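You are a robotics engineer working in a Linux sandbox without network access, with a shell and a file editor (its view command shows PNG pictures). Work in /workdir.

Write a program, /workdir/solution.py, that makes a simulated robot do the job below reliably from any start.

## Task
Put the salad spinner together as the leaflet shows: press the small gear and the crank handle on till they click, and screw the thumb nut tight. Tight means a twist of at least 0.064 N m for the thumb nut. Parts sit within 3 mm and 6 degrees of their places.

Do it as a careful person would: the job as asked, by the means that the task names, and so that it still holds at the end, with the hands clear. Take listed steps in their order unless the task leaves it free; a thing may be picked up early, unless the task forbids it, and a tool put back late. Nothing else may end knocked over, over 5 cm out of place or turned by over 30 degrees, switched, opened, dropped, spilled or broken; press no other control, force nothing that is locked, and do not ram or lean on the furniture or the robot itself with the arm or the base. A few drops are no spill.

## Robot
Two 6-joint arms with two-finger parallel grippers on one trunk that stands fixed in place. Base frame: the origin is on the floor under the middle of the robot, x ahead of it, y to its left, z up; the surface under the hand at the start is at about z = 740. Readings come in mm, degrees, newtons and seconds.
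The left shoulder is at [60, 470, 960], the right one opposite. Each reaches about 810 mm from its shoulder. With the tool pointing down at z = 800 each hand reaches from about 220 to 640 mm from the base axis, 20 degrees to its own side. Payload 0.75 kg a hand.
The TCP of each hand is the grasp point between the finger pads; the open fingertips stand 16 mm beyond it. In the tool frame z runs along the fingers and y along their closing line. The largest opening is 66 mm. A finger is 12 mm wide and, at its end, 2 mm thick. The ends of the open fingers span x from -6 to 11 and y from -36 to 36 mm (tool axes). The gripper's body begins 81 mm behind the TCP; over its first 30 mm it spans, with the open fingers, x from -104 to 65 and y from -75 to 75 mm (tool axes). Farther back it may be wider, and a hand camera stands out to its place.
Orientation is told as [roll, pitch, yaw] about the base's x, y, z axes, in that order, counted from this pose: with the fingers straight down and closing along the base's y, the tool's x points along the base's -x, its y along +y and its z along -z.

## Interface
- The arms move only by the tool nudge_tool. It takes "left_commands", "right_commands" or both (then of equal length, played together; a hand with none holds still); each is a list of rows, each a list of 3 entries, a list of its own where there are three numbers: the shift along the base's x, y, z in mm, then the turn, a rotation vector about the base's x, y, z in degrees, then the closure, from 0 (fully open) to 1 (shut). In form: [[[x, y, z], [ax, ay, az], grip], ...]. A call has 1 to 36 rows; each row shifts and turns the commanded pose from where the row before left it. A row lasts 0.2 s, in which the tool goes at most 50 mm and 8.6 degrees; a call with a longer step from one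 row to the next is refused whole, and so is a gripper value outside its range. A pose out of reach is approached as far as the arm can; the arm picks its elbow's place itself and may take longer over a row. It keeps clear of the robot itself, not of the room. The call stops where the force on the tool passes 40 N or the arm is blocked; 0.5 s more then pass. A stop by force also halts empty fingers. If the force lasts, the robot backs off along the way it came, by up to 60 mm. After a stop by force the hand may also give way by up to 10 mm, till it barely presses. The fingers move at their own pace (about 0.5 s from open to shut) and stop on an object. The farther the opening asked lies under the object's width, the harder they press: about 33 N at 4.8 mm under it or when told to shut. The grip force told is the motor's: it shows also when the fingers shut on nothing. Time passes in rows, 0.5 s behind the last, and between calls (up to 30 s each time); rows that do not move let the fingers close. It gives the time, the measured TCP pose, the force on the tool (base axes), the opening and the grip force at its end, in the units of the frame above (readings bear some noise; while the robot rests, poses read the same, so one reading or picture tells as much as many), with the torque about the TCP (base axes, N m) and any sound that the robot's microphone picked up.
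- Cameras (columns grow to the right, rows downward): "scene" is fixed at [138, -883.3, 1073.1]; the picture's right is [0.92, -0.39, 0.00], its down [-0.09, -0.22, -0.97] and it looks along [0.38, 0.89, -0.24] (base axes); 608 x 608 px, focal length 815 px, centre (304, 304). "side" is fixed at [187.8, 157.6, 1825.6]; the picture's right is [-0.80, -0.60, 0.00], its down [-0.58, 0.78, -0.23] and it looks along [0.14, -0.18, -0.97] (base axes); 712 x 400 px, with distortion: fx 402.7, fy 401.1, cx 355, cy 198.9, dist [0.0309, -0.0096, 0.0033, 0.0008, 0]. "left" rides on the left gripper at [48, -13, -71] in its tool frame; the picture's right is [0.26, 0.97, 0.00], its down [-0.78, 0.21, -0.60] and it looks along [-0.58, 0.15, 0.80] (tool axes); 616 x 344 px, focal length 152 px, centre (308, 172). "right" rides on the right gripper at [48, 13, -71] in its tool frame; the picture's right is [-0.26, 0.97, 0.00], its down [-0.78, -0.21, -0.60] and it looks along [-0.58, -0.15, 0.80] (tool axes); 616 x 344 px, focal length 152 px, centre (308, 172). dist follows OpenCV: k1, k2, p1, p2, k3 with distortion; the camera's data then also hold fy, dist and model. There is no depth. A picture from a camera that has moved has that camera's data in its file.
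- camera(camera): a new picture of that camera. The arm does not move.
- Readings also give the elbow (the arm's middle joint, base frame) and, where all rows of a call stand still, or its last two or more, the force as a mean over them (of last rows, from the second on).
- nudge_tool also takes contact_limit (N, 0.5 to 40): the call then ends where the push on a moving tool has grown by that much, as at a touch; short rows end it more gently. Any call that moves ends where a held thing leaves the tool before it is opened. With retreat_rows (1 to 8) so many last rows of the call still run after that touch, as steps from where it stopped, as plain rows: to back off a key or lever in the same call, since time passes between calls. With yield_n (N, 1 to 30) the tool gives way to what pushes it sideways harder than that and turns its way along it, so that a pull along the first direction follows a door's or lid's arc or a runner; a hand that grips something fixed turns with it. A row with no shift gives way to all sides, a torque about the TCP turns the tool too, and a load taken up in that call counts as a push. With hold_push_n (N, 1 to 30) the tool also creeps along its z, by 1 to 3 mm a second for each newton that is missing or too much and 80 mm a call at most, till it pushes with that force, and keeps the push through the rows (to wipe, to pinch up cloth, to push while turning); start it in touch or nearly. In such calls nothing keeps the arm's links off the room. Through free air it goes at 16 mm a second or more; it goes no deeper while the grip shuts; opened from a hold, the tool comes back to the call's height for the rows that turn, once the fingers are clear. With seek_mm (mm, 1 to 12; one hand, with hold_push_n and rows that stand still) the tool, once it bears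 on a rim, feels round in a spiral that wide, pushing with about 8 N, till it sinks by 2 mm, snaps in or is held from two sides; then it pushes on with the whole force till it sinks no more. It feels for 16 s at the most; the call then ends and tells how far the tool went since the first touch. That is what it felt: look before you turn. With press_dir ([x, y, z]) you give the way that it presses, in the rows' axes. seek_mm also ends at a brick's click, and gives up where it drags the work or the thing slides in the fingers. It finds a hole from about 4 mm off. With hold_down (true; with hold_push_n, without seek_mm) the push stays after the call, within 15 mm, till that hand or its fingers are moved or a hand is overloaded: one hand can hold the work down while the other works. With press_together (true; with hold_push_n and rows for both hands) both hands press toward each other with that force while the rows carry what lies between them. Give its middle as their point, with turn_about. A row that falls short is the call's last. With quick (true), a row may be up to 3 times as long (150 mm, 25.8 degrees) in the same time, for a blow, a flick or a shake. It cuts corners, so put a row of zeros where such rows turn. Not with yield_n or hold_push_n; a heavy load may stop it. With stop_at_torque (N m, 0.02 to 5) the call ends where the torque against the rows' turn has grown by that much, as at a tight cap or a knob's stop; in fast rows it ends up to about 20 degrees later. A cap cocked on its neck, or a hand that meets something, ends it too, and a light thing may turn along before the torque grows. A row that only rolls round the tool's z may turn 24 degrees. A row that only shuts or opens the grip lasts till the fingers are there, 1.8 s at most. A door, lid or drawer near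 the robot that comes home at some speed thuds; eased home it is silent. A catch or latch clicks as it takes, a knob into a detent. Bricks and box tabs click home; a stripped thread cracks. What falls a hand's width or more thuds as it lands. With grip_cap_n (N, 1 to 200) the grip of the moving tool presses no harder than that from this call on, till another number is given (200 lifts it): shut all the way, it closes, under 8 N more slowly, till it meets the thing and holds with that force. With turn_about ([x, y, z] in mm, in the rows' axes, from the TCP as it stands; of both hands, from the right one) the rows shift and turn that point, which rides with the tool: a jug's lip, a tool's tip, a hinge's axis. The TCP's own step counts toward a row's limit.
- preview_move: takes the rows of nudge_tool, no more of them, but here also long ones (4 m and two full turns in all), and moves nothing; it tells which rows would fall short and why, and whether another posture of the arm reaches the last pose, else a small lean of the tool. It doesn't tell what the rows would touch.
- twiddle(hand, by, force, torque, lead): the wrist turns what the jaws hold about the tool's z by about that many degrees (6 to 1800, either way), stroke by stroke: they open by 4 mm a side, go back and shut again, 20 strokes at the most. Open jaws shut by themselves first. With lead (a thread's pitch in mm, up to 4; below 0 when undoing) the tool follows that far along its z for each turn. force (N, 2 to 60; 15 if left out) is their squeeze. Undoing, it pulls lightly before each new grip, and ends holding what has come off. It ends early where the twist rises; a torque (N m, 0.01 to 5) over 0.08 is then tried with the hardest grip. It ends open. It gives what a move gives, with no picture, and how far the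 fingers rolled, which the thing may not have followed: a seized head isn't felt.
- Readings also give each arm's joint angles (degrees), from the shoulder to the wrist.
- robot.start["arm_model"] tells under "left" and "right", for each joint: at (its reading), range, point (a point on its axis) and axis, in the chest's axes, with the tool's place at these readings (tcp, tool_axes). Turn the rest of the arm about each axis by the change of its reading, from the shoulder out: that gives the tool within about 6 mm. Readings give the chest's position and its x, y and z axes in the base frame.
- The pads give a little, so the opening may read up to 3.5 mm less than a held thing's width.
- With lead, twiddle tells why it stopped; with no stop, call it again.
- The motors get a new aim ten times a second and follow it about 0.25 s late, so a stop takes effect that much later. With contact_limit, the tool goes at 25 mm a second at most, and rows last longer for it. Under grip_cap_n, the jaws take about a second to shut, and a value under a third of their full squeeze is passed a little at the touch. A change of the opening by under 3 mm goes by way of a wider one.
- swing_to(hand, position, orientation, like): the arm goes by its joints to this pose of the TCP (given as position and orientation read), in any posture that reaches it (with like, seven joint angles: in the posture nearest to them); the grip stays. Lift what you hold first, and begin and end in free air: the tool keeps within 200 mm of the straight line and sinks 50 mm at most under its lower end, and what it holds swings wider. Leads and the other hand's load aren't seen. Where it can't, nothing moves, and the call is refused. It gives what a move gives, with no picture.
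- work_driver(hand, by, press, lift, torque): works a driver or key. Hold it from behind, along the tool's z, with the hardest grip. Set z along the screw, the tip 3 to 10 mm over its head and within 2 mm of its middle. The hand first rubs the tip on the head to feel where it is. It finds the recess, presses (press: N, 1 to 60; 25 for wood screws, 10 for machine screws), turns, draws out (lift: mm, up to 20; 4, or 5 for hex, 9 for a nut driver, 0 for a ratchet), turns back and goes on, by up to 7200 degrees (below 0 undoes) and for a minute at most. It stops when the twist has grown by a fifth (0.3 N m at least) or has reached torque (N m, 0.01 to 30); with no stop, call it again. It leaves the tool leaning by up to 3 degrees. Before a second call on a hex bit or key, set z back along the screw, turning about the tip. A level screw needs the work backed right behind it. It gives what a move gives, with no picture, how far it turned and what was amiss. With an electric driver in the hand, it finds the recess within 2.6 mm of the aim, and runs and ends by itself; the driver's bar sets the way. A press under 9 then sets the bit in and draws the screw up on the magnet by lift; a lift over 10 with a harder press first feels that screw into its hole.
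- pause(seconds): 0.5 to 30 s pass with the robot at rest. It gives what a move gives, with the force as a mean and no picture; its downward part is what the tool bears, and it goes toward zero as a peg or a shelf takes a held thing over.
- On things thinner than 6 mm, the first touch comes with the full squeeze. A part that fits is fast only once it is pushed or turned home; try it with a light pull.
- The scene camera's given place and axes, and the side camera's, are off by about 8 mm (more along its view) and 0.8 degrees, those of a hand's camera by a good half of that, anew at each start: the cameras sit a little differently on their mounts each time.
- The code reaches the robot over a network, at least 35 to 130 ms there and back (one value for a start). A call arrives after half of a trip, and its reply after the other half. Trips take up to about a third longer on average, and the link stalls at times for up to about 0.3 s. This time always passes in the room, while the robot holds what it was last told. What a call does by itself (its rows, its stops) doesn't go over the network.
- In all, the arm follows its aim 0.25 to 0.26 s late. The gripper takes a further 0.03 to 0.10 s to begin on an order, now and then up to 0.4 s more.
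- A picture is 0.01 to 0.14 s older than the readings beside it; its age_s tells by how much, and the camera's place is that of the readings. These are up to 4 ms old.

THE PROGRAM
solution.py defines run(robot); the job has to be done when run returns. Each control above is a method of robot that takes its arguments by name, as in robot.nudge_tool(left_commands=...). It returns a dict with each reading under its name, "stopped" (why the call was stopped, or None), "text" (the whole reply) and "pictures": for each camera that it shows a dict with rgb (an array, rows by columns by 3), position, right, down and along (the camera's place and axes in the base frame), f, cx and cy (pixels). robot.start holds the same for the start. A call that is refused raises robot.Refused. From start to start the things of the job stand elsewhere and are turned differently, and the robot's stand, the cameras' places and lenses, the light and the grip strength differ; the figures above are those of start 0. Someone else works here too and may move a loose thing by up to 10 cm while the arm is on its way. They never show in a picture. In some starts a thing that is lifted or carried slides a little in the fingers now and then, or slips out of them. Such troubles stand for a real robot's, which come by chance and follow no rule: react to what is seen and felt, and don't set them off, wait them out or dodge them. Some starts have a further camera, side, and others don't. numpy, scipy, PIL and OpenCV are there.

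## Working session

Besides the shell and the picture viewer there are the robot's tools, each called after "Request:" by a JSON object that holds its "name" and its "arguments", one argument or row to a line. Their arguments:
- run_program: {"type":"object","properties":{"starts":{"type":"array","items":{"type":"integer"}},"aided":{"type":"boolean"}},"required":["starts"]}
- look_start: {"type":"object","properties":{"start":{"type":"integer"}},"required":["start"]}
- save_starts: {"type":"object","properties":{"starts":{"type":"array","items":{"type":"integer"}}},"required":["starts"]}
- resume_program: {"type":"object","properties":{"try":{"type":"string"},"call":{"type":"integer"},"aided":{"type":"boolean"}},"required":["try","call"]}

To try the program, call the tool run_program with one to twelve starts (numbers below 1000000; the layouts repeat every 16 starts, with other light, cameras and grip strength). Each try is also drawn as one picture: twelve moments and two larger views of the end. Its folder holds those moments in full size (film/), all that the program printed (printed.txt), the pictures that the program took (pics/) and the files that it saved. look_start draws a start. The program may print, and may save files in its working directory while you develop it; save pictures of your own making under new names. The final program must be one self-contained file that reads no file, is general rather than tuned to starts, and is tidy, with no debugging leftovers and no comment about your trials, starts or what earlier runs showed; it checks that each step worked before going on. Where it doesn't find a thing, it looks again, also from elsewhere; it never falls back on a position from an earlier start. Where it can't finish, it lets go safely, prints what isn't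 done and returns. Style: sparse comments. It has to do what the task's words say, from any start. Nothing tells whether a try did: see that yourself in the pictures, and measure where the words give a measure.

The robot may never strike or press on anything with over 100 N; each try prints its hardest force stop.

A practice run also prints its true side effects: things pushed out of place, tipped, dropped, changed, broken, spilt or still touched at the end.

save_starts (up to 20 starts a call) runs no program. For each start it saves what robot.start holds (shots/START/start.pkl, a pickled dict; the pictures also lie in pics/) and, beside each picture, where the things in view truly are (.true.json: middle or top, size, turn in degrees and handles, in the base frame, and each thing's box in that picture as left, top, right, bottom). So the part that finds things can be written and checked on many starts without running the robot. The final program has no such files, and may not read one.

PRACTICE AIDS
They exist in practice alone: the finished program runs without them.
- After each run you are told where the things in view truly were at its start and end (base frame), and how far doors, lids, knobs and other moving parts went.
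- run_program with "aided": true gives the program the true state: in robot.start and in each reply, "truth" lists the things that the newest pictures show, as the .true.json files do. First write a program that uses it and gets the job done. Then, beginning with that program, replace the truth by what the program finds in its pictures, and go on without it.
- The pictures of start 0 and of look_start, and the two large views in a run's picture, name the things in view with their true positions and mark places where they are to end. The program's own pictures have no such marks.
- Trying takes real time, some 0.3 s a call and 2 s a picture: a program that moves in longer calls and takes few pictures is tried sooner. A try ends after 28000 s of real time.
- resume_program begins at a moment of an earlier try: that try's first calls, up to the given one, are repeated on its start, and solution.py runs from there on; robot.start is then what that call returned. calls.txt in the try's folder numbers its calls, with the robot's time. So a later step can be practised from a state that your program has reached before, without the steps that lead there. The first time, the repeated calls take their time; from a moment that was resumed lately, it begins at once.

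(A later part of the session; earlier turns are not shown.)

```bash
cd /workdir && cat build.py && wc -l src/* && cat src/50_job.py
```

```text
import sys,glob,pickle,base64
# usage: build.py [exp.py [run tag]]   (no args: final program)
src=''.join(open(f).read() for f in sorted(glob.glob('/workdir/src/*.py')))
if len(sys.argv)>1:
    src+=open('/workdir/hook.py').read()
    blob=None
    if len(sys.argv)>2:
        d=pickle.load(open(glob.glob(f'/workdir/runs/{sys.argv[2]}*/log.pkl')[0],'rb')); b=d['states'][sys.argv[3]]; print('resume at call',pickle.loads(b)['call']); blob=base64.b64encode(b).decode()
    src+=f'\nSTATE={blob!r}\n'+open(sys.argv[1]).read()
open('/workdir/solution.py','w').write(src); compile(src,'s','exec')
  115 src/10_geometry.py
  175 src/20_vision.py
  117 src/30_shapes.py
  179 src/35_find.py
  272 src/40_arm.py
  791 src/50_job.py
 1649 total


# ---------------------------------------------------------------- the table

class Table:
    """A map of where the bare top shows and where the trays stand."""

    CORNER, SIZE, STEP = np.array([160.0, -640.0]), (150, 320), 4.0

    def __init__(self, views, parts):
        self.cells = np.dstack([*(np.indices(self.SIZE) * self.STEP + self.CORNER[:, None, None]), np.zeros(self.SIZE)])
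        wood = np.max([view.from_above(view.colour("wood") * view.clear(), TABLE, self.CORNER, self.SIZE, self.STEP)
                       for view in views], 0)
        covered = (wood < 0.5) & (self.distance(parts["bowl"].p) > 78)
        self.tray = cv2.morphologyEx(covered.astype(np.uint8), cv2.MORPH_OPEN, np.ones((21, 21), np.uint8))
        self.margin = sum(cv2.distanceTransform(m, cv2.DIST_L2, 5) for m in (self.tray, 1 - self.tray)) * self.STEP
        self.front = min(pose.p[0] - FACES[name][0] for name, pose in parts.items())

    def distance(self, p):
        return np.linalg.norm(self.cells - flat(p), axis=2)

    def cell(self, p):
        return np.unravel_index(np.argmin(self.distance(p)), self.SIZE)

    def height(self, p):
        return TABLE + 4.0 * self.tray[self.cell(p)]

    def rims(self, p):
        """The trays' rims near p, as upright cylinders: x, y, radius, top."""
        cells = self.cells[(self.tray > 0) & (self.margin <= self.STEP) & (self.distance(p) < 70)]
        return np.c_[cells[:, :2], np.tile([4.0, TABLE + 12], (len(cells), 1))]

    def best(self, cost, what):
        if not np.isfinite(cost.min()):
            raise Failed(f"there is no free place for the {what}")
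        p = self.cells[np.unravel_index(np.argmin(cost), self.SIZE)]
        return flat(p, self.height(p))


# ---------------------------------------------------------------- the job

HEIGHTS = {"bowl": 86, "basket": 64, "disc": 44, "lid": 54, "gear": 14, "wheel": 37, "nut": 14, "handle": 30}
WIDTHS = {"basket": 24, "disc": 10.5, "lid": 29, "gear": 31, "wheel": 20.5, "nut": 25.7, "handle": 22}
# how high over a part's underside the fingertips stay
TIPS = {"basket": 14, "disc": 11, "lid": 10.5, "gear": 2, "wheel": 10, "nut": 3.5, "handle": 12}
SMALL = ("gear", "wheel", "nut", "handle")
# what a part goes on, how far off its axis, the heights at which it enters and sits, what it may lack, the push
Seat = namedtuple("Seat", "parent x entry home slack force")
SEATS = {
    "basket": Seat("bowl", 0, 25, 9, 5.0, 4), "disc": Seat("basket", 0, 64, 58, 3.0, 4),
    "lid": Seat("disc", 0, 44, 13, 3.5, 4), "gear": Seat("lid", 0, 31, 21, 2.5, 16),
    "wheel": Seat("lid", STUD, 54, 21, 3.0, 4), "nut": Seat("wheel", 0, 33, 30, 1.5, 4),
    "handle": Seat("wheel", PIN, 37, 22, 2.5, 16),
}
CLICKS = ("gear", "handle")


def tool_frame(yaw, lean):
    return spin(yaw) @ rot([0, -lean, 0]) @ DOWN


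def tool_yaw(R):
    return heading(R[:, 1]) - 90


def placed(name, pose):
    return [pose.p + solid @ pose.R.T for solid in SHAPES[name].solids]


def stud_error(p, R):
    """How far the stud of a lid in that pose points past the right shoulder."""
    return wrap(heading(shoulder("right") - p) - heading(R[:, 0]))


def clearance(points, cylinders):
    """How near the points come to each of these upright cylinders: x, y, radius, top."""
    sideways = np.linalg.norm(points[:, None, :2] - cylinders[:, :2], axis=2) - cylinders[:, 2]
    return np.maximum(sideways, points[:, None, 2] - cylinders[:, 3]).min(0)


def elbow_room(offset):
    """By how much the gripper clears the spinner and its crank when it picks something at that offset from it."""
    offset, crank = offset[..., :2], 60 * unit([-0.55, -0.83])
    return np.minimum(np.linalg.norm(offset, axis=-1) - 145, np.linalg.norm(offset - crank, axis=-1) - 135)


def gripper_points(width):
    body = np.mgrid[-104:66:13, -75:76:15, -141:-80:30].reshape(3, -1).T
    camera = np.mgrid[35:66:15, -30:31:15, -62:-61].reshape(3, -1).T
    fingers = [(a + (b - a) * t) for s in finger_solids(width) for a, b in zip(s[:4], s[4:]) for t in (0, 0.2, 0.5)]
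    return np.vstack([body, camera, fingers])


class Job:
    def __init__(self, robot):
        self.link = Link(robot)
        self.arms = {side: Arm(self.link, side) for side in SIDE}
        self.calibration = Calibration(self.arms.values())
        self.parts, self.mounted, self.views = {}, ["bowl"], []
        self.doubted, self.carriers, self.blocked = set(), {}, {}
        self.table, self.spot = None, np.array([390.0, 0.0, TABLE])
        self.beyond_pin = deque([1.7, 2.9, 3.6, 2.9, 0.7])  # where to aim the handle, whose push tips the pin outward

    @property
    def ceiling(self):
        """The height at which a part or the fingertips pass over everything."""
        return max([TABLE + HEIGHTS["bowl"]] + [pose.p[2] + HEIGHTS[name] for name, pose in self.parts.items()]) + 30

    # ------------------------------------------------------------ looking round

    def park(self, arm):
        rest = np.array([300.0, self.spot[1] + 350.0 * SIDE[arm.side], 1000.0])
        if norm(arm.pose[0] - rest) > 40:
            arm.closure = 0.0
            arm.travel(rest, tool_frame(heading(self.spot - rest), 0), self.ceiling + 40, 45.0)

    def other(self, side):
        return self.arms["left" if side == "right" else "right"]

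    def take(self, side):
        """That arm, with the other one out of its way."""
        self.park(self.other(side))
        return self.arms[side]

    def nearest(self, p):
        return self.take(min(SIDE, key=lambda side: norm(shoulder(side) - p)))

    def lean_for(self, arm, p, reach=REACH):
        """How far the tool has to lean away from the shoulder to get to p."""
        yaw = heading(p - arm.shoulder)
        return next((a for a in range(41) if arm.stretch(p, tool_frame(yaw, a)) < reach), 41)

    def look_from(self, arm, p, height=0.0):
        p = flat(p, max(height, self.ceiling + 10))
        R = tool_frame(heading(p - arm.shoulder), min(self.lean_for(arm, p), 30))
        arm.closure = 0.0
        arm.travel(arm.drawn_in(p, R), R, p[2], 45.0)
        return arm.look()

    def set_up_cameras(self):
        self.views = []
        for side, arm in self.arms.items():
            views = [arm.look()]
            arm.bias += views[0].read[0] - arm.read("position")
            for x in (500, 320):
                arm.travel(np.array([x, 240.0 * SIDE[side], 1000.0]), DOWN, 960.0, 45.0)
                views.append(arm.look())
            arm.lens = calibrate_lens(side, views)
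            for view in views:
                view.place().maps.clear()
            arm.gain = white_balance(views[-1])
            for view in views:
                view.maps.clear()
            self.views += views

    def survey(self):
        self.set_up_cameras()
        self.calibration.sightings, close = [], []
        for view in self.views:
            for name in ("lid", "disc"):
                pose = detect(view, name)
                if pose and pose.score > 0.7:
                    self.calibration.add(view, name, pose, TABLE + 4, name)
        self.calibration.update()
        self.find_in_survey()
        for side, name in (("left", "disc"), ("right", "lid")):
            arm, group = self.take(side), name
            for back in (70, -30):
                p = (self.parts.get(name) or self.search(name)).p
                view = self.look_from(arm, p - back * unit(flat(p - arm.shoulder)))
                pose = detect(view, name, near=p, within=130)
                if pose:
                    group += " moved" * (norm(flat(pose.p - p)) > 18)
                    self.calibration.add(view, name, pose, TABLE + 4, group)
                    self.parts[name] = pose
            close.append(view)
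            self.calibration.update()
        self.find_in_survey()
        for name in FACES:
            if name not in self.parts:
                self.search(name)
        for view in close:
            self.review(view.place(), view.p)
        self.table = Table(self.views, self.parts)

    def taken_up(self, name):
        """Where a loose part can't be, since a large one stands there."""
        return [(pose.p, 85) for other, pose in self.parts.items() if name in SMALL and other not in SMALL]

    def find_in_survey(self):
        for name in FACES:
            found = [(pose.score / (1 + (norm(flat(pose.p - view.eye)) / 400) ** 2), pose) for view in self.views
                     for pose in [detect(view.place(), name, avoid=self.taken_up(name))] if pose]
            if found:
                self.parts[name] = max(found, key=lambda c: c[0])[1]

    def review(self, view, about):
        """Notes where the loose parts round that place have been moved to; tells whether any was."""
        moved = False
        for name, old in self.parts.items():
            if name not in self.mounted + [view.arm.holds] and norm(flat(old.p - about)) < FACES[name][0] + 210:
                pose = detect(view, name, near=old.p, within=115, avoid=self.taken_up(name), known=old.R)
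                if pose and pose.score > 0.4 and norm(flat(pose.p - old.p)) > 35:
                    self.parts[name], moved = pose, True
        return moved

    def level_of(self, name):
        """The height of a mounted part's underside."""
        return TABLE if name == "bowl" else self.level_of(SEATS[name].parent) + SEATS[name].home

    def search(self, name):
        """Looks for the part all over the table, beginning where it was last."""
        places = [np.array([x, y, 0.0]) for y in (-420, -220, 0, 220, 420) for x in (340, 500)]
        last = self.parts[name].p if name in self.parts else places[2]
        levels = [(self.level_of(name), ())] if name in self.mounted else [(TABLE + 2, self.taken_up(name))]
        if "lid" in self.mounted and name not in self.mounted:
            levels.append((self.level_of("lid") + 9, [(self.entry(name), 6)]))
        found, least = [], 0.3 if name in SMALL and name not in self.mounted else 0.5
        for place in [last] + sorted(places, key=lambda p: norm(flat(p - last))):
            view = self.look_from(self.nearest(place), place, 920.0)
            for level, avoid in levels:
                pose = detect(view, name, level, place, 260, avoid, least=least)
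                if pose and (level < TABLE + 15 or norm(flat(pose.p - self.parts["bowl"].p)) < 130):
                    found.append(pose)
            if any(pose.support > 0.5 for pose in found):
                break
        if not found:
            raise Failed(f"the {name} is nowhere to be seen")
        self.parts[name] = max(found, key=lambda pose: (pose.support > 0.5, pose.score))
        return self.parts[name]

    def inspect(self, arm, name):
        """A close look with the open hand at a part of the spinner; what is mounted is taken to have moved along."""
        for _ in range(3):
            old = self.parts[name].p
            view = self.look_from(self.take(arm.side), old - 15 * unit(flat(old - arm.shoulder)))
            pose = detect(view, name, self.level_of(name), old, 130, known=self.parts[name].R) or self.search(name)
            for other in self.mounted:
                self.parts[other].p = self.parts[other].p + flat(pose.p - old) * (self.parts[other] is not pose)
            self.parts[name] = pose
            if norm(flat(pose.p - old)) < 25:
                return view
        raise Failed(f"the {name} can't be seen from close by")

    # ------------------------------------------------------------ picking up and setting down

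    def obstacles(self, name):
        found = [(*pose.p[:2], 92 if other == "bowl" else FACES[other][0] + 3,
                  pose.p[2] + {"lid": 10, "disc": 11, "wheel": 22}.get(other, HEIGHTS[other]))
                 for other, pose in self.parts.items() if other != name]
        pegs = [(*self.parts[other].at(x)[:2], 6, self.parts[other].p[2] + HEIGHTS[other])
                for other, x in (("disc", 0), ("lid", STUD), ("wheel", PIN)) if other != name]
        return np.array(found + pegs)

    def grasps(self, arm, name, lean):
        """Ways to take the part, as cost and tool's pose. A standing one is taken with at least that lean."""
        pose = self.parts[name]
        if lies(pose):
            end, axis = (pose.at(PIN, 21), 0) if name == "wheel" else (pose.at(0, 23), 2)
            ways = [(0, -35), *product((0, 180), (0, 15, 30))]
            if on_its_head(name, pose):
                end, ways = pose.at(0, 19), product(range(0, 360, 45), (-35,))
            for turn, tilt in ways:
                R = tool_frame(heading(pose.R[:, axis]) + turn, tilt)
                yield (tilt + 35) * 2, end - R @ [3, 0, 8], R
            return
        tipped = swing(UP, pose.R[:, 2]) if tilt_of(pose.R) > 3 else np.eye(3)
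        middle, span, ways = heading(pose.p - arm.shoulder), 150, {0: 0.0}
        if name in ("lid", "wheel"):
            middle, span = heading(-pose.R[:, 0]), 20
        if name == "lid":
            inward = heading(arm.shoulder - self.spot)
            ways = {back: abs(stud_error(self.spot, spin(inward + back))) for back in (0, 180)}
        for turn, back in product(range(-span, span + 1, 10), ways):
            tilt = lean
            while tilt < 41:
                R = tool_frame(middle + turn + back, tilt)
                low = min((R @ [x, 0, 15.65])[2] for x in (-1, 8.65))
                p, R = pose.p + tipped @ flat(-R @ [2.5, 0, 10], TIPS[name] - low), tipped @ R
                if arm.stretch(p + 40 * UP, R) < REACH:
                    yield tilt + abs(turn) / span * 3 + ways[back], p, R
                    tilt += 7 if name in SMALL else 40
                tilt += 2

    def plan_grasp(self, arm, name, lean, kept=None):
        """The cost and the tool's pose of the best grasp; one close to the orientation kept is preferred."""
        points, best = gripper_points(WIDTHS[name] + 18), (np.inf, None, None)
        obstacles, rims = self.obstacles(name), self.table.rims(self.parts[name].p)
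        for cost, p, R in self.grasps(arm, name, lean):
            world, joints = p + points @ R.T, arm.inverse(p, R)
            cost += 2 * np.maximum(12 - clearance(world, obstacles), 0).sum()
            cost += 3 * np.max(6 - clearance(world, rims), initial=0) + 5 * max(abs(joints[5]) - 160, 0)
< truncated lines 311-497 >
...travel(there + lift * UP, R, 0.0, 12.0)
                arm.lower(there - 3 * UP, R)
                self.parts["bowl"].p = self.spot.copy()
            arm.grip(30)
        arm.move(arm.pose[0] - 50 * R[:, 2], R, 15.0)

    def make_room(self):
        """Sets the bowl where both arms reach it, with no small part close by."""
        self.inspect(self.nearest(self.parts["bowl"].p), "bowl")
        self.spot = self.choose_spot()
        for _ in range(5):
            for name in SMALL:
                if elbow_room(self.parts[name].p - self.spot) < 0:
                    self.set_aside(name)
            if norm(flat(self.parts["bowl"].p - self.spot)) < 16:
                return
            arm = self.nearest(self.parts["bowl"].p)
            if self.review(self.inspect(arm, "bowl"), self.spot):
                self.spot = self.choose_spot()
            else:
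                self.move_bowl(arm)
                self.inspect(arm, "bowl")
        raise Failed("the bowl could not be set in reach")

    # ------------------------------------------------------------ putting parts on

    def entry(self, name):
        seat = SEATS[name]
        return self.parts[seat.parent].at(seat.x + self.beyond_pin[0] * (name == "handle"), seat.entry)

    def lid_turn(self, arm, p):
        """The lid's turn, within that arm's reach, with which its stud points at the right shoulder."""
        easy = self.level_turn(arm, p)
        error = stud_error(p, easy)
        for angle in np.linspace(error - np.clip(error, -25, 25), 0, 12):
            tool = arm.tool_pose(p + 35 * UP, spin(angle) @ easy)
            if arm.stretch(*tool) < REACH - 5 and abs(arm.inverse(*tool)[5]) < 160:
                break
        return spin(angle) @ easy

    def meshing_turn(self, stud):
        """The wheel's turn that puts its teeth between the gear's, with the crank pointing outward."""
        gear = self.parts["gear"]
        outward = heading(stud - gear.p)
        return spin(outward + wrap(6 - 0.4 * wrap(heading(gear.R[:, 0]) - outward, 30), 12))

    def bowl_change(self, before):
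        """How much of the bowl's foot differs from an earlier picture of the idle hand."""
        now, bowl = before.arm.look(), self.parts["bowl"].p
        foot = np.vstack([turned((r, 0), (r, 20)) for r in range(56, 100, 4)])
        foot = now.pixels(bowl + foot[foot @ unit(flat(now.eye - bowl)) > 15])

        def hues(view):
            layers = [view.sample(gaussian_filter(layer, 1) + 15, foot) for layer in np.moveaxis(view.rgb, 2, 0)]
            return np.diff(np.log(layers), axis=0)

        change = hues(before) - hues(now)
        return np.mean(np.linalg.norm(change - np.median(change, 1)[:, None], axis=0) > 0.09)

    def measure(self, arm):
        """Looks at the held part and at what it goes on; gives how high it stands over its seat."""
        view, name = arm.look(), arm.holds
        seat = SEATS[name]
        part, parent = self.measure_held(arm, view), self.parts[seat.parent]
        if name == "handle":
            view.hide(view.hidden + placed("nut", Pose(parent.at(0, 22))))
        if name in SMALL:
            turn = 3.0 if seat.parent == "wheel" else 0.01
            pose = fit(SHAPES[seat.parent], view, parent, (6, 3, 2, 1.5), (4, 4, 2), 1.0, turn)
            if pose.support > 0.35:
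                self.parts[seat.parent] = parent = pose
            elif part.p[2] > self.entry(name)[2] + (18 if pose.support > 0.15 else 4):
                raise Failed(f"the {seat.parent} is not where it was")
        gap = part.p[2] - parent.at(seat.x, seat.home)[2]
        unseen = not part.support and (name in SMALL or gap > seat.entry - seat.home)
        if unseen or gap < -6 or name == "handle" and tilt_of(part.R) > 14:
            raise Failed(f"the {name} sits askew in the fingers")
        return gap

    def lid_under_handle(self, arm, lid):
        view = arm.look()
        view.hide(placed("handle", arm.part_pose()) + placed("wheel", self.parts["wheel"]))
        guesses = [Pose(lid.p + shift, lid.R) for shift in [0] + [5 * toward(a) for a in range(0, 360, 90)]]
        return max((fit(SHAPES["lid"], view, guess, (8, 4, 2, 1.5), (4, 4, 4), 4.0) for guess in guesses),
                   key=lambda pose: pose.support)

    def press_on_pin(self, arm, p, Q):
        """Feeds the handle bit by bit past the pin's top at p, then on till it clicks. False if it catches there."""
        level = self.lid_under_handle(arm, self.parts["lid"])
        for depth in (0, 4):
            left = arm.push(*arm.tool_pose(p - depth * UP, Q), 0.0)
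            lid = self.lid_under_handle(arm, level)
            tips = lid.support < 0.7 * level.support or tilt_of(lid.R) > 3.2
            if self.link.snapped:
                return True
            if tips or left > 2.5:
                self.beyond_pin.rotate(-1)
                return False
        arm.push(*arm.tool_pose(flat(arm.part_pose().p, p[2] - 20), Q), SEATS["handle"].force)
        if not self.link.snapped:
            raise Failed("the handle does not click on")
        return True

    def insert(self, arm, name, Q):
        """Brings the held part down on its seat; where it catches, tries again a little to the side."""
        seat = SEATS[name]
        depth, self.link.snapped = seat.entry - seat.home, False
        out = unit(flat(self.entry(name) - arm.shoulder))
        across, stride = np.cross(UP, out), 1.3 if name in SMALL else 3.0
        for a, b in [(0, 0), (0, 0), (-1, 0), (1, 0), (0, 1), (0, -1), *product((1.5, -1.5), repeat=2)]:
            target = lambda: self.entry(name) + stride * (a * out + b * across)
            arm.lower(*arm.tool_pose(target() + (10 if name == "handle" else 8) * UP, Q))
            if self.measure(arm) > depth:
                arm.aim(arm.held.p, target(), 0.55 if name in ("nut", "handle") else 0.8)
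            arm.dip(max(arm.part_pose().p[2] - target()[2], 0) + 3)
            if name == "handle":
                if self.press_on_pin(arm, target(), Q):
                    return
                arm.rise(22, 5.0)
                self.measure(arm)
                continue
            home = target() - (depth + 5) * UP
            arm.push(*arm.tool_pose(home, Q), 0.0)
            if name in CLICKS and self.link.snapped:
                return
            gap = self.measure(arm)
            if gap < depth - 2 or gap < seat.slack:
                arm.push(*arm.tool_pose(flat(arm.part_pose().p, home[2]), Q), seat.force)
                if name in CLICKS and self.link.snapped:
                    return
                gap = self.measure(arm) if gap > seat.slack else gap
            if gap < seat.slack:
                return
            if name == "wheel" and gap < 13:
                Q = spin(wrap(heading(Q[:, 0]) + 4 - heading(self.entry(name) - self.parts["gear"].p), 12)
                         + heading(self.entry(name) - self.parts["gear"].p))
            arm.rise(max(depth - gap, 0) + (9 if name == "nut" else 16), 5.0)
        raise Failed(f"the {name} does not go on")

    def seated(self, arm, name):
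        """Looks whether the part sits in its place."""
        seat = SEATS[name]
        home = self.parts[seat.parent].at(seat.x, seat.home)
        view = self.look_from(arm, home - 15 * unit(flat(home - arm.shoulder)))
        pose = detect(view, name, home[2], home, 45, known=self.parts[name].R)
        if pose is None:
            return False
        self.parts[name] = pose
        off = 25 if name in ("basket", "lid") else 7  # these two only sink when centred, and may take the bowl along
        return norm(flat(pose.p - home)) < off and pose.p[2] - home[2] < seat.slack + 1.5 and tilt_of(pose.R) < 4

    def press_home(self, arm, name):
        """Presses on the part's top with the shut fingers."""
        if self.seated(arm, name):
            R, top = arm.pose[1], self.parts[name].at(0, HEIGHTS[name])
            p = top - R @ [3.8, 0, 15.65]
            arm.closure = 1.0
            arm.travel(p + 25 * UP, R, 0.0, 15.0)
            arm.lower(p + 4 * UP, R)
            arm.push(p - 8 * UP, R, 28.0, 3.0)
            arm.rise(35)

    def put_on(self, name):
        if name in self.carriers and name not in self.mounted and self.seated(self.take(self.carriers[name]), name):
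            return self.mounted.append(name)
        arm, lean, needed = self.choose_arm(name, self.entry(name))
        if name in SMALL and needed > max(lean + 8, 20):
            self.set_aside(name)
            arm, lean, _ = self.choose_arm(name, self.entry(name))
        covers = name not in SMALL and norm(flat(self.parts[name].p - self.parts["bowl"].p)) < 60
        view = self.inspect(arm, name if covers else SEATS[name].parent)
        if name == "basket" and norm(flat(self.parts["bowl"].p - self.spot)) > 30:
            self.make_room()
            view = self.inspect(self.take(arm.side), "bowl")
        if name == "wheel":
            gear = detect(view, "gear", self.level_of("gear"), self.parts["lid"].p, 20)
            self.parts["gear"] = gear or self.parts["gear"]
        before, target = None, self.entry(name)
        if name not in SMALL:
            before, self.carriers[name] = self.other(arm.side).look(), arm.side
        self.pick(arm, name, self.lean_for(arm, target + 35 * UP, REACH - 15))
        if lies(self.parts[name]):
            raise Failed(f"the {name} has fallen over")
        if name == "wheel":
            Q = self.meshing_turn(target)
        else:
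            Q = self.lid_turn(arm, target) if name == "lid" else self.level_turn(arm, target)
        self.carry(arm, target + 25 * UP if name in SMALL else flat(target, self.ceiling), Q)
        self.measure(arm)
        if before and name not in self.doubted and self.bowl_change(before) > 0.16:
            self.doubted.add(name)
            raise Failed("the spinner seems to have been moved")
        self.insert(arm, name, Q)
        self.release(arm)
        if name in CLICKS and not self.link.snapped:
            self.press_home(arm, name)
        seated = self.seated(arm, name)
        if not (self.link.snapped if name in CLICKS else seated):
            raise Failed(f"the {name} is not home")
        self.mounted += [name] * (name not in self.mounted)

    def turn_lid(self):
        """Puts the lid on anew if its stud points away from the right arm."""
        for _ in range(3):
            if abs(stud_error(self.parts["lid"].p, self.parts["lid"].R)) > 50:
                self.put_on("lid")

    # ------------------------------------------------------------ the thumb nut

    def find_nut(self, view):
        wheel = self.parts["wheel"]
        nut = detect(view, "nut", min(self.parts["nut"].p[2], wheel.p[2] + 27), wheel.p, 40)
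        if nut is None:
            raise Failed("the nut is not on the stud")
        self.parts["nut"] = nut
        return flat(nut.p, wheel.p[2] + 43)

    def turn_till_tight(self, arm, free):
        """Small turns at the thread's end, bearing down so that the spinner stays put. free is the idle torque."""
        arm.grip(0, grip_cap_n=20)
        p, R = arm.pose
        arm.move(p - 4 * UP, R)
        twists = []
        for _ in range(12):
            arm.roll(2.5)
            twists.append(arm.read("torque")[2] - free)
            tight = twists[-1] > 0.22 or sum(twists[-2:]) > 0.32
            if tight:
                break
        arm.send([arm.joints])
        return tight or sorted(twists)[-3] > 0.11

    def screw_nut(self):
        arm = self.nearest(self.parts["nut"].p)
        p, R = arm.pose
        arm.swing_to(arm.drawn_in(p + 30 * UP, R), R)
        p = self.find_nut(self.inspect(arm, "wheel"))
        R = tool_frame(heading(p - arm.shoulder) + 150, 0)
        arm.closure = 1 - 38 / OPEN
        arm.travel(p + 35 * UP, R, 0.0)
        if not arm.lower(p + UP, R):
            raise Failed("the fingers don't get round the nut")
        arm.send([arm.joints])
        free, tight = [0.0], False
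        for _ in range(14):
            arm.grip(0, grip_cap_n=15)
            if abs(arm.width - WIDTHS["nut"]) > 2.5:
                break
            stopped = arm.roll(150 - arm.twist, 20.0, stop_at_torque=0.08)
            free += [] if stopped else [arm.read("torque")[2]]
            arm.grip(37)
            if stopped:
                arm.roll(min(100 - arm.twist, 0))
                p = self.find_nut(arm.look())
                arm.aim(np.zeros(3), flat(p, arm.pose[0][2]), 1.2)
                tight = self.turn_till_tight(arm, np.median(free))
                if tight:
                    break
                arm.grip(37)
            miss = p - arm.pose[0]
            arm.play_rows([(0.6 * miss * (np.abs(miss) > [1.5, 1.5, 2.0]), np.zeros(3))])
            arm.roll(-150 - arm.twist)
        arm.grip(38, grip_cap_n=200)
        arm.rise(35)
        self.find_nut(self.inspect(arm, "wheel"))
        if not tight or self.parts["nut"].p[2] - self.parts["wheel"].p[2] > 26.5:
            raise Failed("the nut is not tight")

    # ------------------------------------------------------------ the whole job

    def let_go(self):
        """Sets down what a hand still holds, and draws the hands up."""
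        for arm in self.arms.values():
            name = arm.holds
            if name and arm.width > 0.5 * WIDTHS[name]:
                arm.rise(max(self.ceiling - arm.part_pose().p[2], 0), 8.0)
                self.put_aside(arm)
            elif arm.pose[0][2] < self.ceiling - 10:
                arm.grip(min(arm.width + 14, OPEN), grip_cap_n=200)
                arm.rise(self.ceiling + 10 - arm.pose[0][2])
            arm.holds = None

    def attempt(self, step, tries=6):
        for _ in range(tries):
            try:
                self.let_go()
                step()
                return True
            except Failed as trouble:
                print(f"Trouble: {trouble}.")
        return False

    def steps(self):
        put = lambda name: lambda: self.put_on(name)
        return [("find the parts", self.survey), ("set the bowl in reach", self.make_room),
                ("put the basket in", put("basket")), ("put the drive disc on", put("disc")),
                ("put the lid on", put("lid")), ("turn the lid's stud into reach", self.turn_lid),
                ("press the small gear on", put("gear")), ("put the crank wheel on", put("wheel")),
                ("put the thumb nut on", put("nut")), ("screw the thumb nut tight", self.screw_nut),
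                ("press the crank handle on", put("handle"))]

    def clear_hands(self):
        for arm in self.arms.values():
            self.park(arm)


def run(robot):
    job = Job(robot)
    steps = job.steps()
    while steps and job.attempt(steps[0][1]):
        steps.pop(0)
    job.attempt(job.clear_hands)
    print("Not done: " + "; ".join(words for words, _ in steps) if steps else "The salad spinner is put together.")
```

```bash
cd /workdir && cat src/40_arm.py && cat ed.py && cat x9.py && cat sm.py fin.py
```

```text
# ---------------------------------------------------------------- the arms

STIFFNESS = 4.0  # N m per degree, shoulder and elbow
REACH = 585.0  # shoulder to wrist, with the elbow still a little bent
OPEN = 66.0


class Link:
    """The robot, its latest readings and what its microphone has picked up."""

    def __init__(self, robot):
        self.robot, self.reading, self.snapped = robot, robot.start, False

    def call(self, name, **arguments):
        try:
            reply = getattr(self.robot, name)(**arguments)
        except self.robot.Refused as refusal:
            raise Failed(f"{name} was refused: {refusal}")
        if "clock" in reply:
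            self.reading = reply
        self.snapped |= "snap" in str(reply.get("heard"))
        return reply


class Arm:
    """Poses are true ones: the joints' readings plus the offsets that the pictures have shown."""

    def __init__(self, link, side):
        self.link, self.side, self.shoulder = link, side, shoulder(side)
        self.offset, self.lead, self.bias = np.zeros(6), np.zeros(6), np.zeros(3)
        self.lens, self.gain = mount(side), np.ones(3)
        self.closure, self.holds, self.held, self.command = 0.0, None, None, DOWN

    def read(self, name):
        return np.asarray(self.link.reading[f"{self.side}_{name}"], float)

    @property
    def joints(self):
        R = Rotation.from_euler("xyz", self.read("orientation"), degrees=True).as_matrix() @ DOWN
        return inverse(self.side, self.read("position"), R)

    @property
    def pose(self):
        return self.forward(self.joints)

    @property
    def width(self):
        return float(self.read("gripper_width"))

    @property
    def twist(self):
        return -SIDE[self.side] * self.joints[5]

    def forward(self, q):
        return forward(self.side, q + self.offset)

    def inverse(self, p, R):
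        return inverse(self.side, p, R) - self.offset

    def stretch(self, p, R):
        return norm(p - 200 * R[:, 2] - self.shoulder)

    def drawn_in(self, p, R):
        """The nearest place at that height which is in reach."""
        wrist = p - 200 * R[:, 2] - self.shoulder
        return p - unit(flat(wrist)) * max(0.0, norm(wrist[:2]) - np.sqrt(REACH ** 2 - wrist[2] ** 2))

    def look(self):
        return View(self, self.link.call("camera", camera=self.side)["pictures"][self.side], self.width)

    def play_rows(self, rows, **limits):
        """Plays rows of (shift, turn) and keeps track of the commanded orientation."""
        for i in range(0, len(rows), 36):
            batch = [[list(map(float, shift)), list(map(float, turn)), self.closure] for shift, turn in rows[i:i + 36]]
            stopped = self.link.call("nudge_tool", **{f"{self.side}_commands": batch}, **limits)["stopped"]
            if stopped:
                self.lead, self.command = np.zeros(6), forward(self.side, self.joints)[1]
                return stopped
            for _, turn, _ in batch:
                self.command = rot(turn) @ self.command
        return None

    def roll(self, angle, step=23.0, **limits):
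        """Turns the last joint alone."""
        count = int(abs(angle) / step) + 1
        return self.play_rows([(np.zeros(3), self.command[:, 2] * angle / count)] * count, **limits)

    def send(self, path):
        """Commands these joint angles, one row each."""
        poses = [forward(self.side, q) for q in [self.joints + self.lead, *path]]
        rows = []
        for (p0, R0), (p1, R1) in zip(poses, poses[1:]):
            shift, turn = p1 - p0, rotvec(R1 @ R0.T)
            parts = int(max(norm(shift) / 48, norm(turn) / 8.4)) + 1
            rows += [(shift / parts, turn / parts)] * parts
        stopped = self.play_rows(rows)
        if not stopped:
            self.lead = path[-1] - self.joints
        return stopped

    def play(self):
        """How many degrees friction holds each joint behind its command."""
        p, R = self.pose
        return np.array([0.15, 0.13 + 0.0016 * norm(flat(p - 200 * R[:, 2] - self.shoulder)), 0.38, 0.1, 0.17, 0.1])

    def move(self, p, R, step=30.0):
        """A straight move, with each joint's command leading it by its play."""
        p0, start, play = self.pose[0], self.joints, self.play()
        change = self.inverse(p, R) - start
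        count = int(max(norm(p - p0) / step, np.abs(change).max() / 6.5)) + 1
        last, lead, way, path = start, np.clip(self.lead, -play, play), np.zeros(6), []
        for t in np.arange(1, count + 1) / count:
            q = self.inverse(p0 + (p - p0) * t, self.forward(start + change * t)[1])
            way = np.where(np.abs(q - last) > 0.04 / count, np.sign(q - last), way)
            lead = np.where(way != 0, way * play, lead * 0.8)
            path.append(q + lead)
            last = q
        stopped = self.send(path)
        if not stopped:
            play = self.play()
            moved = ((self.joints - start) * way > 0.1) | (np.abs(change) > 2)
            self.lead = np.where(moved, way * play, np.clip(self.lead, -play, play))
        return stopped

    def turn_joints(self, change):
        """Turns single joints; the others keep their commands."""
        play, start, way = self.play(), self.joints, np.sign(change)
        stopped = self.send([start + change + np.where(way == 0, np.clip(self.lead, -play, play), way * play)])
        self.lead = np.where((self.joints - start) * way > 0.1, way * play, np.clip(self.lead, -play, play))
        return stopped

    def lever(self, point):
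        """How far a point of the tool moves for each degree of each joint."""
        q = self.joints
        places = [p + R @ point for p, R in map(self.forward, [q, *(q + 0.01 * np.eye(6))])]
        return 100 * (np.array(places[1:]) - places[0])

    def lower(self, p, R):
        """Comes down on the pose in shrinking steps, so that the big joints don't reverse. False if it is blocked."""
        short = False
        for _ in range(6):
            z = self.pose[0][2]
            gap = z - p[2]
            if gap < 1.5 and norm(flat(self.pose[0] - p)) < 2.5:
                break
            step = 0.6 * gap if gap > 7 else gap
            if self.move(flat(p, z - step), R, 12.0):
                return False
            again, short = short, z - self.pose[0][2] < 0.7 * step - 3
            if short and again or self.read("ft_force")[2] > (7 if short else 12):
                return False
        return True

    def rise(self, height, step=10.0):
        p, R = self.pose
        self.travel(self.drawn_in(p + height * UP, R), R, 0.0, step)

    def swing_to(self, p, R):
        """Goes by the joints. This call sets the command itself, so that it is known exactly afterwards."""
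        q = self.inverse(p, R)
        p, R = forward(self.side, q)
        angles = Rotation.from_matrix(R @ DOWN).as_euler("xyz", degrees=True)
        stopped = self.link.call("swing_to", hand=self.side, position=p.tolist(), orientation=angles.tolist(),
                                 like=np.insert(q, 2, 0).tolist())["stopped"]
        self.lead, self.command = np.zeros(6), forward(self.side, self.joints)[1] if stopped else R
        return stopped

    def aim(self, point, target, tolerance):
        """Swings the wrist until the shoulder alone would bring that point of the tool down on the target."""
        for _ in range(int(4 / tolerance)):
            p, R = self.pose
            lever, miss = self.lever(point), target - p - R @ point
            miss -= lever[1] * miss[2] / lever[1, 2]
            change = np.linalg.solve(lever[3:5, :2].T, miss[:2])
            change *= np.abs(change) * np.linalg.norm(lever[3:5, :2], axis=1) > tolerance
            if not change.any():
                break
            self.turn_joints(np.r_[0, 0, 0, np.clip(change, -1, 1), 0])

    def dip(self, depth):
        return self.turn_joints(np.eye(6)[1] * depth / -self.lever(np.zeros(3))[1, 2])

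    def travel(self, p, R, height, step=35.0):
        """Up to that height, across, and down to the pose."""
        p0, R0 = self.pose
        legs = [(flat(p0, height), R0)] if p0[2] < height - 8 else []
        legs += [(flat(p, height), R)] if p[2] < height - 8 else []
        for q, Q in [(self.drawn_in(*leg), leg[1]) for leg in legs] + [(p, R)]:
            flipped = self.read("joint angles")[5] < 0
            stopped = self.swing_to(q, Q) if flipped else self.move(q, Q, step)
            if stopped:
                raise Failed(stopped)

    def grip(self, width, **limits):
        self.closure = float(np.clip(1 - width / OPEN, 0, 1))
        self.play_rows([(np.zeros(3), np.zeros(3))] * 2, **limits)

    def push(self, p, R, force, step=4.0):
        """Goes down to the pose; where it is blocked it presses with up to that force. Gives the height left.

        The shoulder and elbow lead by what an upright force bends them, so nothing is dragged sideways.
        """
        load, play = 0.0, self.play()
        for _ in range(40):
            z, q = self.pose[0][2], self.joints
            if z < p[2] + 0.7:
                break
            change = self.inverse(flat(p, max(z - step, p[2])), R) - q
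            bend = -np.degrees(self.lever(np.zeros(3))[:, 2]) * [0, 1, 1, 0, 0, 0] * load / 1000 / STIFFNESS
            lead = np.where(np.abs(change) > 0.15, np.sign(change) * play, np.clip(self.lead, -play, play))
            if self.send([q + change + np.r_[lead[0], play[1], lead[2:]] + bend]):
                break
            sunk = z - self.pose[0][2]
            if self.link.snapped:
                force = 0.0
            if sunk < 0.8:
                if load >= force:
                    break
                load = min(load + 4.0, force)
            elif sunk > 0.7 * step:
                load = max(load - 8.0, 0.0)
        left = self.pose[0][2] - p[2]
        self.send([self.joints])
        return left

    def part_pose(self):
        p, R = self.pose
        return Pose(p + R @ self.held.p, R @ self.held.R)

    def tool_pose(self, p, R):
        """The tool's pose that brings the held part to this pose."""
        tool = R @ self.held.R.T
        return p - tool @ self.held.p, tool


class Calibration:
    """Finds the joints' offsets from round parts that lie level, at a known height, and are seen more than once."""

    def __init__(self, arms):
        self.arms, self.sightings = list(arms), []

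    def add(self, view, name, pose, height, group):
        pose = fit(SHAPES[name], view, pose, (3, 2, 1.5), (50, 50, 50), 20.0)
        if pose.support < 0.8 or pose.count < 60:
            return
        spread = np.linalg.inv(pose.info)[:5, :5] * 0.7 + np.diag([0.5, 0.5, 0.7, 0.2, 0.2]) ** 2
        self.sightings.append((view.arm, inverse(view.arm.side, *view.read), view.R.T @ (pose.p - view.p),
                               view.R.T @ pose.R[:, 2], np.linalg.cholesky(np.linalg.inv(spread)).T, height, group))

    def update(self):
        groups = list({s[-1]: 0 for s in self.sightings})

        def seen(x):
            for arm, q, p, axis, weight, height, group in self.sightings:
                tool_p, tool_R = forward(arm.side, q + x[:12].reshape(2, 6)[self.arms.index(arm)])
                yield tool_p + tool_R @ p, np.degrees(tool_R @ axis), weight, height, groups.index(group)

        def misses(x):
            return np.concatenate([weight @ np.r_[p - flat(x[12 + 2 * i:], height), -axis[1], axis[0]]
                                   for p, axis, weight, height, i in seen(x)])

        if not groups:
            return
        x = np.concatenate([arm.offset for arm in self.arms])
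        x = np.concatenate([x] + [np.median([s[0][:2] for s in seen(x) if s[-1] == i], 0) for i in range(len(groups))])
        usual = np.tile([0.9, 1.0, 1.5, 2.2, 2.2, 2.5], 2)
        for scale in (8.0, 2.0):
            x, _ = solve(misses, x, scale, lambda v: v[:12] / usual, steps=3)
        for arm, offset in zip(self.arms, x[:12].reshape(2, 6)):
            arm.offset = offset
def sub(f,a,b,n=1):
    f='/workdir/'+f; s=open(f).read(); assert s.count(a)==n,(f,a,s.count(a)); open(f,'w').write(s.replace(a,b))
J='src/50_job.py'; A='src/40_arm.py'; F='src/35_find.py'; S='src/30_shapes.py'; V='src/20_vision.py'
def run(robot):
    for t in robot.start.get('truth', []): TRUTH[t['name'].split()[-1]] = t
    j=Job(robot)
    if STATE: restore(j,STATE)
    try: go(j)
    except Exception: print(traceback.format_exc()); _print('CRASH')
    dump()
def go(j): whole(j)
import sys,glob,re
# short summary of runs: sm.py 031
for d in sorted(glob.glob(f'/workdir/runs/{sys.argv[1]}*/')):
    print('#####',d); L=open((glob.glob(d+'trace.txt') or [d+'printed.txt'])[0]).read().splitlines(); dips=0
    for l in L:
        if ' dip:' in l: dips+=1
        if l.startswith('=='): print(l.split()[1]+'@'+l.split()[4]+'/'+str(dips),end=' '); dips=0
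        if re.search(r'Trouble|BLOCKED.*,\d\d+\.\d$|MOVED|search|NOT DONE|Traceback|Error|heard: (?!snap)|stopped(?!.*torque)|False',l): print('\n',l[:170])
    print()
import sys,glob,pickle,numpy as np
np.set_printoptions(precision=1,suppress=True,linewidth=200)
for tag in sys.argv[1:]:
  for d in sorted(glob.glob(f'/workdir/runs/{tag}*/')):
    L=pickle.load(open(d+'log.pkl','rb'))['log']; T={}
    for n,k,r in L:
        for t in r.get('truth',[]): T[t['name'].split()[-1]]=t
    c=lambda n:np.array(T[n]['centre'][:2])
    print(d[-12:],' '.join(f"{n}{c(n)-c('bowl')} z{T[n]['foot_top_z'][0]} t{T[n].get('tilt')}" for n in('basket','disc','lid','gear')), [ (T[n]['foot_top_z'][0],T[n].get('tilt')) for n in ('wheel','nut','handle')])
print(T['lid'])
```

```bash
cd /workdir && sed -n 280,485p src/50_job.py
```

```text
                if arm.stretch(p + 40 * UP, R) < REACH:
                    yield tilt + abs(turn) / span * 3 + ways[back], p, R
                    tilt += 7 if name in SMALL else 40
                tilt += 2

    def plan_grasp(self, arm, name, lean, kept=None):
        """The cost and the tool's pose of the best grasp; one close to the orientation kept is preferred."""
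        points, best = gripper_points(WIDTHS[name] + 18), (np.inf, None, None)
        obstacles, rims = self.obstacles(name), self.table.rims(self.parts[name].p)
        for cost, p, R in self.grasps(arm, name, lean):
            world, joints = p + points @ R.T, arm.inverse(p, R)
            cost += 2 * np.maximum(12 - clearance(world, obstacles), 0).sum()
            cost += 3 * np.max(6 - clearance(world, rims), initial=0) + 5 * max(abs(joints[5]) - 160, 0)
            cost += 5 * (kept is not None and norm(rotvec(R @ kept.T)) > 25)
            for tried in self.blocked.get(name, ()):
                cost += 30 * (abs(R[:, 1] @ tried[:, 1]) > 0.9) + 80 * (norm(rotvec(R @ tried.T)) < 6)
            if arm.stretch(p + 40 * UP, R) < REACH and abs(joints[3]) < 100 and 12 < joints[4] < 118 and cost < best[0]:
                best = cost, p, R
        return best

    def pick(self, arm, name, lean):
        for _ in range(6):
            _, p, R = self.plan_grasp(arm, name, lean)
            if p is None:
                raise Failed(f"the {name} is out of the {arm.side} arm's reach")
            old = flat(self.parts[name].p, footing(name, self.parts[name]))
            arm.closure = 0.0
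            arm.travel(arm.drawn_in(flat(p, max(p[2] + 42, old[2] + HEIGHTS[name] + 28)), R), R,
                       self.ceiling + 10 if norm(flat(arm.pose[0] - p)) > 25 else 0.0, 40.0)
            pose = detect(arm.look(), name, old[2], old, 120, known=self.parts[name].R)
            if pose is None:
                if norm(flat(self.search(name).p - old)) < 15:
                    self.blocked.setdefault(name, []).append(R)
                self.take(arm.side)
                continue
            self.parts[name] = pose
            error = footing(name, pose) - self.table.height(pose.p)
            if name in SMALL and abs(error) < 5:
                pose.p[2] -= error / 2
            _, q, Q = self.plan_grasp(arm, name, lean, R)
            if q is None or norm(q - p) > 20 or norm(rotvec(Q @ R.T)) > 25:
                continue
            arm.closure = 1 - (WIDTHS[name] + 18) / OPEN
            arm.move(q + 24 * UP, Q)
            if arm.lower(q, Q) or arm.pose[0][2] < q[2] + (3 if name in ("gear", "nut") else 5):
                arm.grip(0)
                if abs(arm.width - WIDTHS[name] + 3 * (name == "wheel" and lies(pose))) < 2.5:
                    p, R = arm.pose
                    arm.holds, arm.held = name, Pose(R.T @ (pose.p - p) * [1, 0, 1], R.T @ pose.R)
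                    self.blocked.pop(name, None)
                    return arm.rise(25, 8.0)
                arm.grip(WIDTHS[name] + 18)
            self.blocked.setdefault(name, []).append(Q)
            arm.rise(45)
        raise Failed(f"the {name} could not be gripped")

    def carry(self, arm, p, Q):
        """Takes the held part over everything to that pose."""
        tool, R = arm.tool_pose(p, Q)
        arm.travel(arm.drawn_in(tool, R), R, tool[2] + max(self.ceiling - p[2], 0), 25.0)

    def level_turn(self, arm, p):
        """The held part's turn with which it lies level at p and the tool looks away from the shoulder."""
        return spin(heading(arm.part_pose().R[:, 0]) + heading(p - arm.shoulder) - tool_yaw(arm.pose[1]))

    def measure_held(self, arm, view):
        name = arm.holds
        if arm.width < 0.5 * WIDTHS[name]:
            raise Failed(f"the {name} has slipped out of the fingers")
        guess = Pose(view.p + view.R @ arm.held.p, view.R @ arm.held.R)
        start = slide(HELD[name], view, guess, {"wheel": range(-16, 17, 2), "gear": range(-15, 15, 5)}.get(name, (0,)),
                      (-15, -9, 0, 9, 15) if name == "handle" else (0,))
        tip = 5.0 if name == "handle" else 1.5 if name in SMALL else 3.0
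        refine = lambda pose: fit(HELD[name], view, pose, (3, 2, 1.5), (3, 1, 3), (1.0, tip),
                                  3.0 if name in ("gear", "wheel") else 0.01, spin(tool_yaw(view.R)))
        pose = refine(start)
        if name == "handle":  # it pivots on its knob; white before the white lid, a slide takes good evidence
            knob = guess.at(0, 22)
            tipped = [(abs(a), refine(Pose(knob + T @ (guess.p - knob), T @ guess.R)))
                      for a in range(-16, 49, 8) for T in [rot(a * view.R[:, 1])]]
            pivoted = max(tipped, key=lambda c: c[1].support - 0.004 * c[0])[1]
            pose = pose if 1.1 - pose.support < 0.6 * (1.1 - pivoted.support) else pivoted
        pose = pose if pose.support > (0.1 if name == "basket" else 0.33) else guess
        arm.held = Pose(view.R.T @ (pose.p - view.p), view.R.T @ pose.R, pose.support)
        view.hide(placed(name, pose))
        return pose

    def release(self, arm):
        name, pose = arm.holds, arm.part_pose()
        arm.grip(WIDTHS[name] + 14)
        self.parts[name], arm.holds = pose, None
        arm.rise(max(30, pose.p[2] + HEIGHTS[name] + 28 - arm.pose[0][2]))

    def free_place(self, arm, name):
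        """An even place in easy reach of that arm, clear of the other parts and of the spinner."""
        table, radius = self.table, FACES[name][0]
        others = [other for other in self.parts if other != name]
        room = np.min([table.distance(self.parts[other].p) - FACES[other][0] for other in others], 0)
        room -= radius + 20 * (name == "wheel")
        apart = np.minimum(*(elbow_room(table.cells - p) for p in (self.spot, self.parts["bowl"].p))) - radius
        reach, lack = table.distance(arm.shoulder), lambda have, want: np.maximum(want - have, 0)
        cost = (table.distance(self.parts[name].p) / 20 + lack(room, 70) + 30 * lack(room, 25) + 12 * lack(apart, 8)
                + lack(table.margin - radius, 35) + 30 * lack(table.margin - radius, 12) + lack(500, reach) / 4)
        if lies(self.parts[name]):
            cost += lack(room, 160) + 3 * lack(table.margin, 100) + np.abs(reach - 430)
        usable = ((reach > 260) & (reach < 580) & (table.cells[..., 0] > table.front + radius + 10)
                  & (np.abs(table.cells[..., 1]) < 470))
        return table.best(np.where(usable, cost, np.inf), name)

    def choose_arm(self, name, target=None):
        """The arm that can take the part, and bring it to the target, with the least lean."""
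        options = []
        for side, arm in self.arms.items():
            lean = 0 if target is None else self.lean_for(arm, target + 35 * UP, REACH - 15)
            cost, _, R = self.plan_grasp(arm, name, lean)
            if R is not None:
                options.append((cost + 12 * (side == "left"), side, lean, tilt_of(R @ DOWN)))
        if not options:
            (self.set_aside if name in SMALL and target is not None else self.search)(name)
            raise Failed(f"the {name} is out of reach")
        _, side, lean, needed = min(options)
        return self.take(side), lean, needed

    def righting_turn(self, arm, p):
        """The turn in which a fallen part is set down: the handle upright, the wheel on its rim, to tip on its face.

        If the grip doesn't allow that, it is laid down so that the next grip will.
        """
        out, wheel = heading(p - arm.shoulder), arm.holds == "wheel"
        Q = tool_frame(out - 80 * SIDE[arm.side], 72 if wheel else 48) @ arm.held.R
        if on_its_head(arm.holds, self.parts[arm.holds]):
            return Q
        if tilt_of(Q) > (70 if wheel else 15):
            return spin(out) @ FALLEN[arm.holds]
        return Q if wheel else swing(Q[:, 2], UP) @ Q

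    def put_aside(self, arm):
        """Sets a large part back, and a small one on a free place."""
        name, self.link.snapped = arm.holds, False
        fallen = lies(self.parts[name])
        for _ in range(3):
            p = self.free_place(arm, name) if name in SMALL else self.parts[name].p
            Q = self.level_turn(arm, p) if name in SMALL else spin(heading(self.parts[name].R[:, 0]))
            if fallen:
                Q = self.righting_turn(arm, p)
                p = p - lowest(name, Q) * UP
            elif name in SMALL and not 25 < arm.inverse(*arm.tool_pose(p, Q))[4] < 110:
                Q = spin(-55 * SIDE[arm.side]) @ Q
            self.carry(arm, p + 70 * UP, Q)
            view = arm.look()
            self.measure_held(arm, view)
            if not self.review(view, p):
                break
        arm.lower(*arm.tool_pose(p + 2 * UP, Q))
        arm.push(*arm.tool_pose(p - 4 * UP, Q), 0.0, 3.0)
        self.release(arm)
        if fallen:
            self.search(name)

    def set_aside(self, name):
        arm = self.choose_arm(name)[0]
        self.pick(arm, name, 0)
        self.put_aside(arm)

    # ------------------------------------------------------------ making room

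    def choose_spot(self):
        """Where on the bare table both arms can work on the spinner."""
        table, bowl = self.table, self.parts["bowl"].p
        cost = sum((np.maximum(table.distance(shoulder(side)) - 560, 0) / scale) ** 2
                   for side, scale in (("left", 40), ("right", 50)))
        cost += sum(0.5 * (elbow_room(self.parts[name].p - table.cells) < 5) for name in SMALL)
        cost += (np.maximum(100 - table.margin, 0) / 18) ** 2 + table.distance(bowl) / 800 + 0.3
        usable = (table.tray == 0) & (table.margin > 82) & (table.cells[..., 0] > max(table.front + 68, 350))
        for name in ("basket", "disc", "lid"):
            usable &= table.distance(self.parts[name].p) > FACES[name][0] + 105
        cost[table.cell(bowl)] -= 0.3
        usable[table.cell(bowl)] = True
        return table.best(np.where(usable, cost, np.inf), "bowl")

    def move_bowl(self, arm):
        bowl = self.parts["bowl"].p
        out = unit(flat(arm.shoulder - bowl))
        R = rot(np.cross(UP, out) * 11) @ spin(heading(out * SIDE[arm.side]) - 90) @ DOWN
        p = flat(bowl + out * 85.5 - R[:, 0] * 2.5, TABLE + 80)
        arm.closure = 0.45
        arm.travel(p - 45 * R[:, 2], R, 0.0)
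        pose = detect(arm.look(), "bowl", TABLE, bowl, 130)
        if pose and norm(flat(pose.p - bowl)) > 12:
            return
        arm.move(p - 15 * R[:, 2], R, 10.0)
        if arm.lower(p, R):
            arm.grip(0)
            if 1.2 < arm.width < 7:
                p, R = arm.pose
                there = p + flat(self.spot - bowl)
                lift = 24 + max((HEIGHTS[name] for name in SMALL for t in np.linspace(0, 1, 9)
                                 if norm(flat(bowl + t * (self.spot - bowl) - self.parts[name].p)) < 105), default=0)
                arm.rise(lift, 8.0)
                arm.travel(there + lift * UP, R, 0.0, 12.0)
                arm.lower(there - 3 * UP, R)
                self.parts["bowl"].p = self.spot.copy()
            arm.grip(30)
        arm.move(arm.pose[0] - 50 * R[:, 2], R, 15.0)

    def make_room(self):
```

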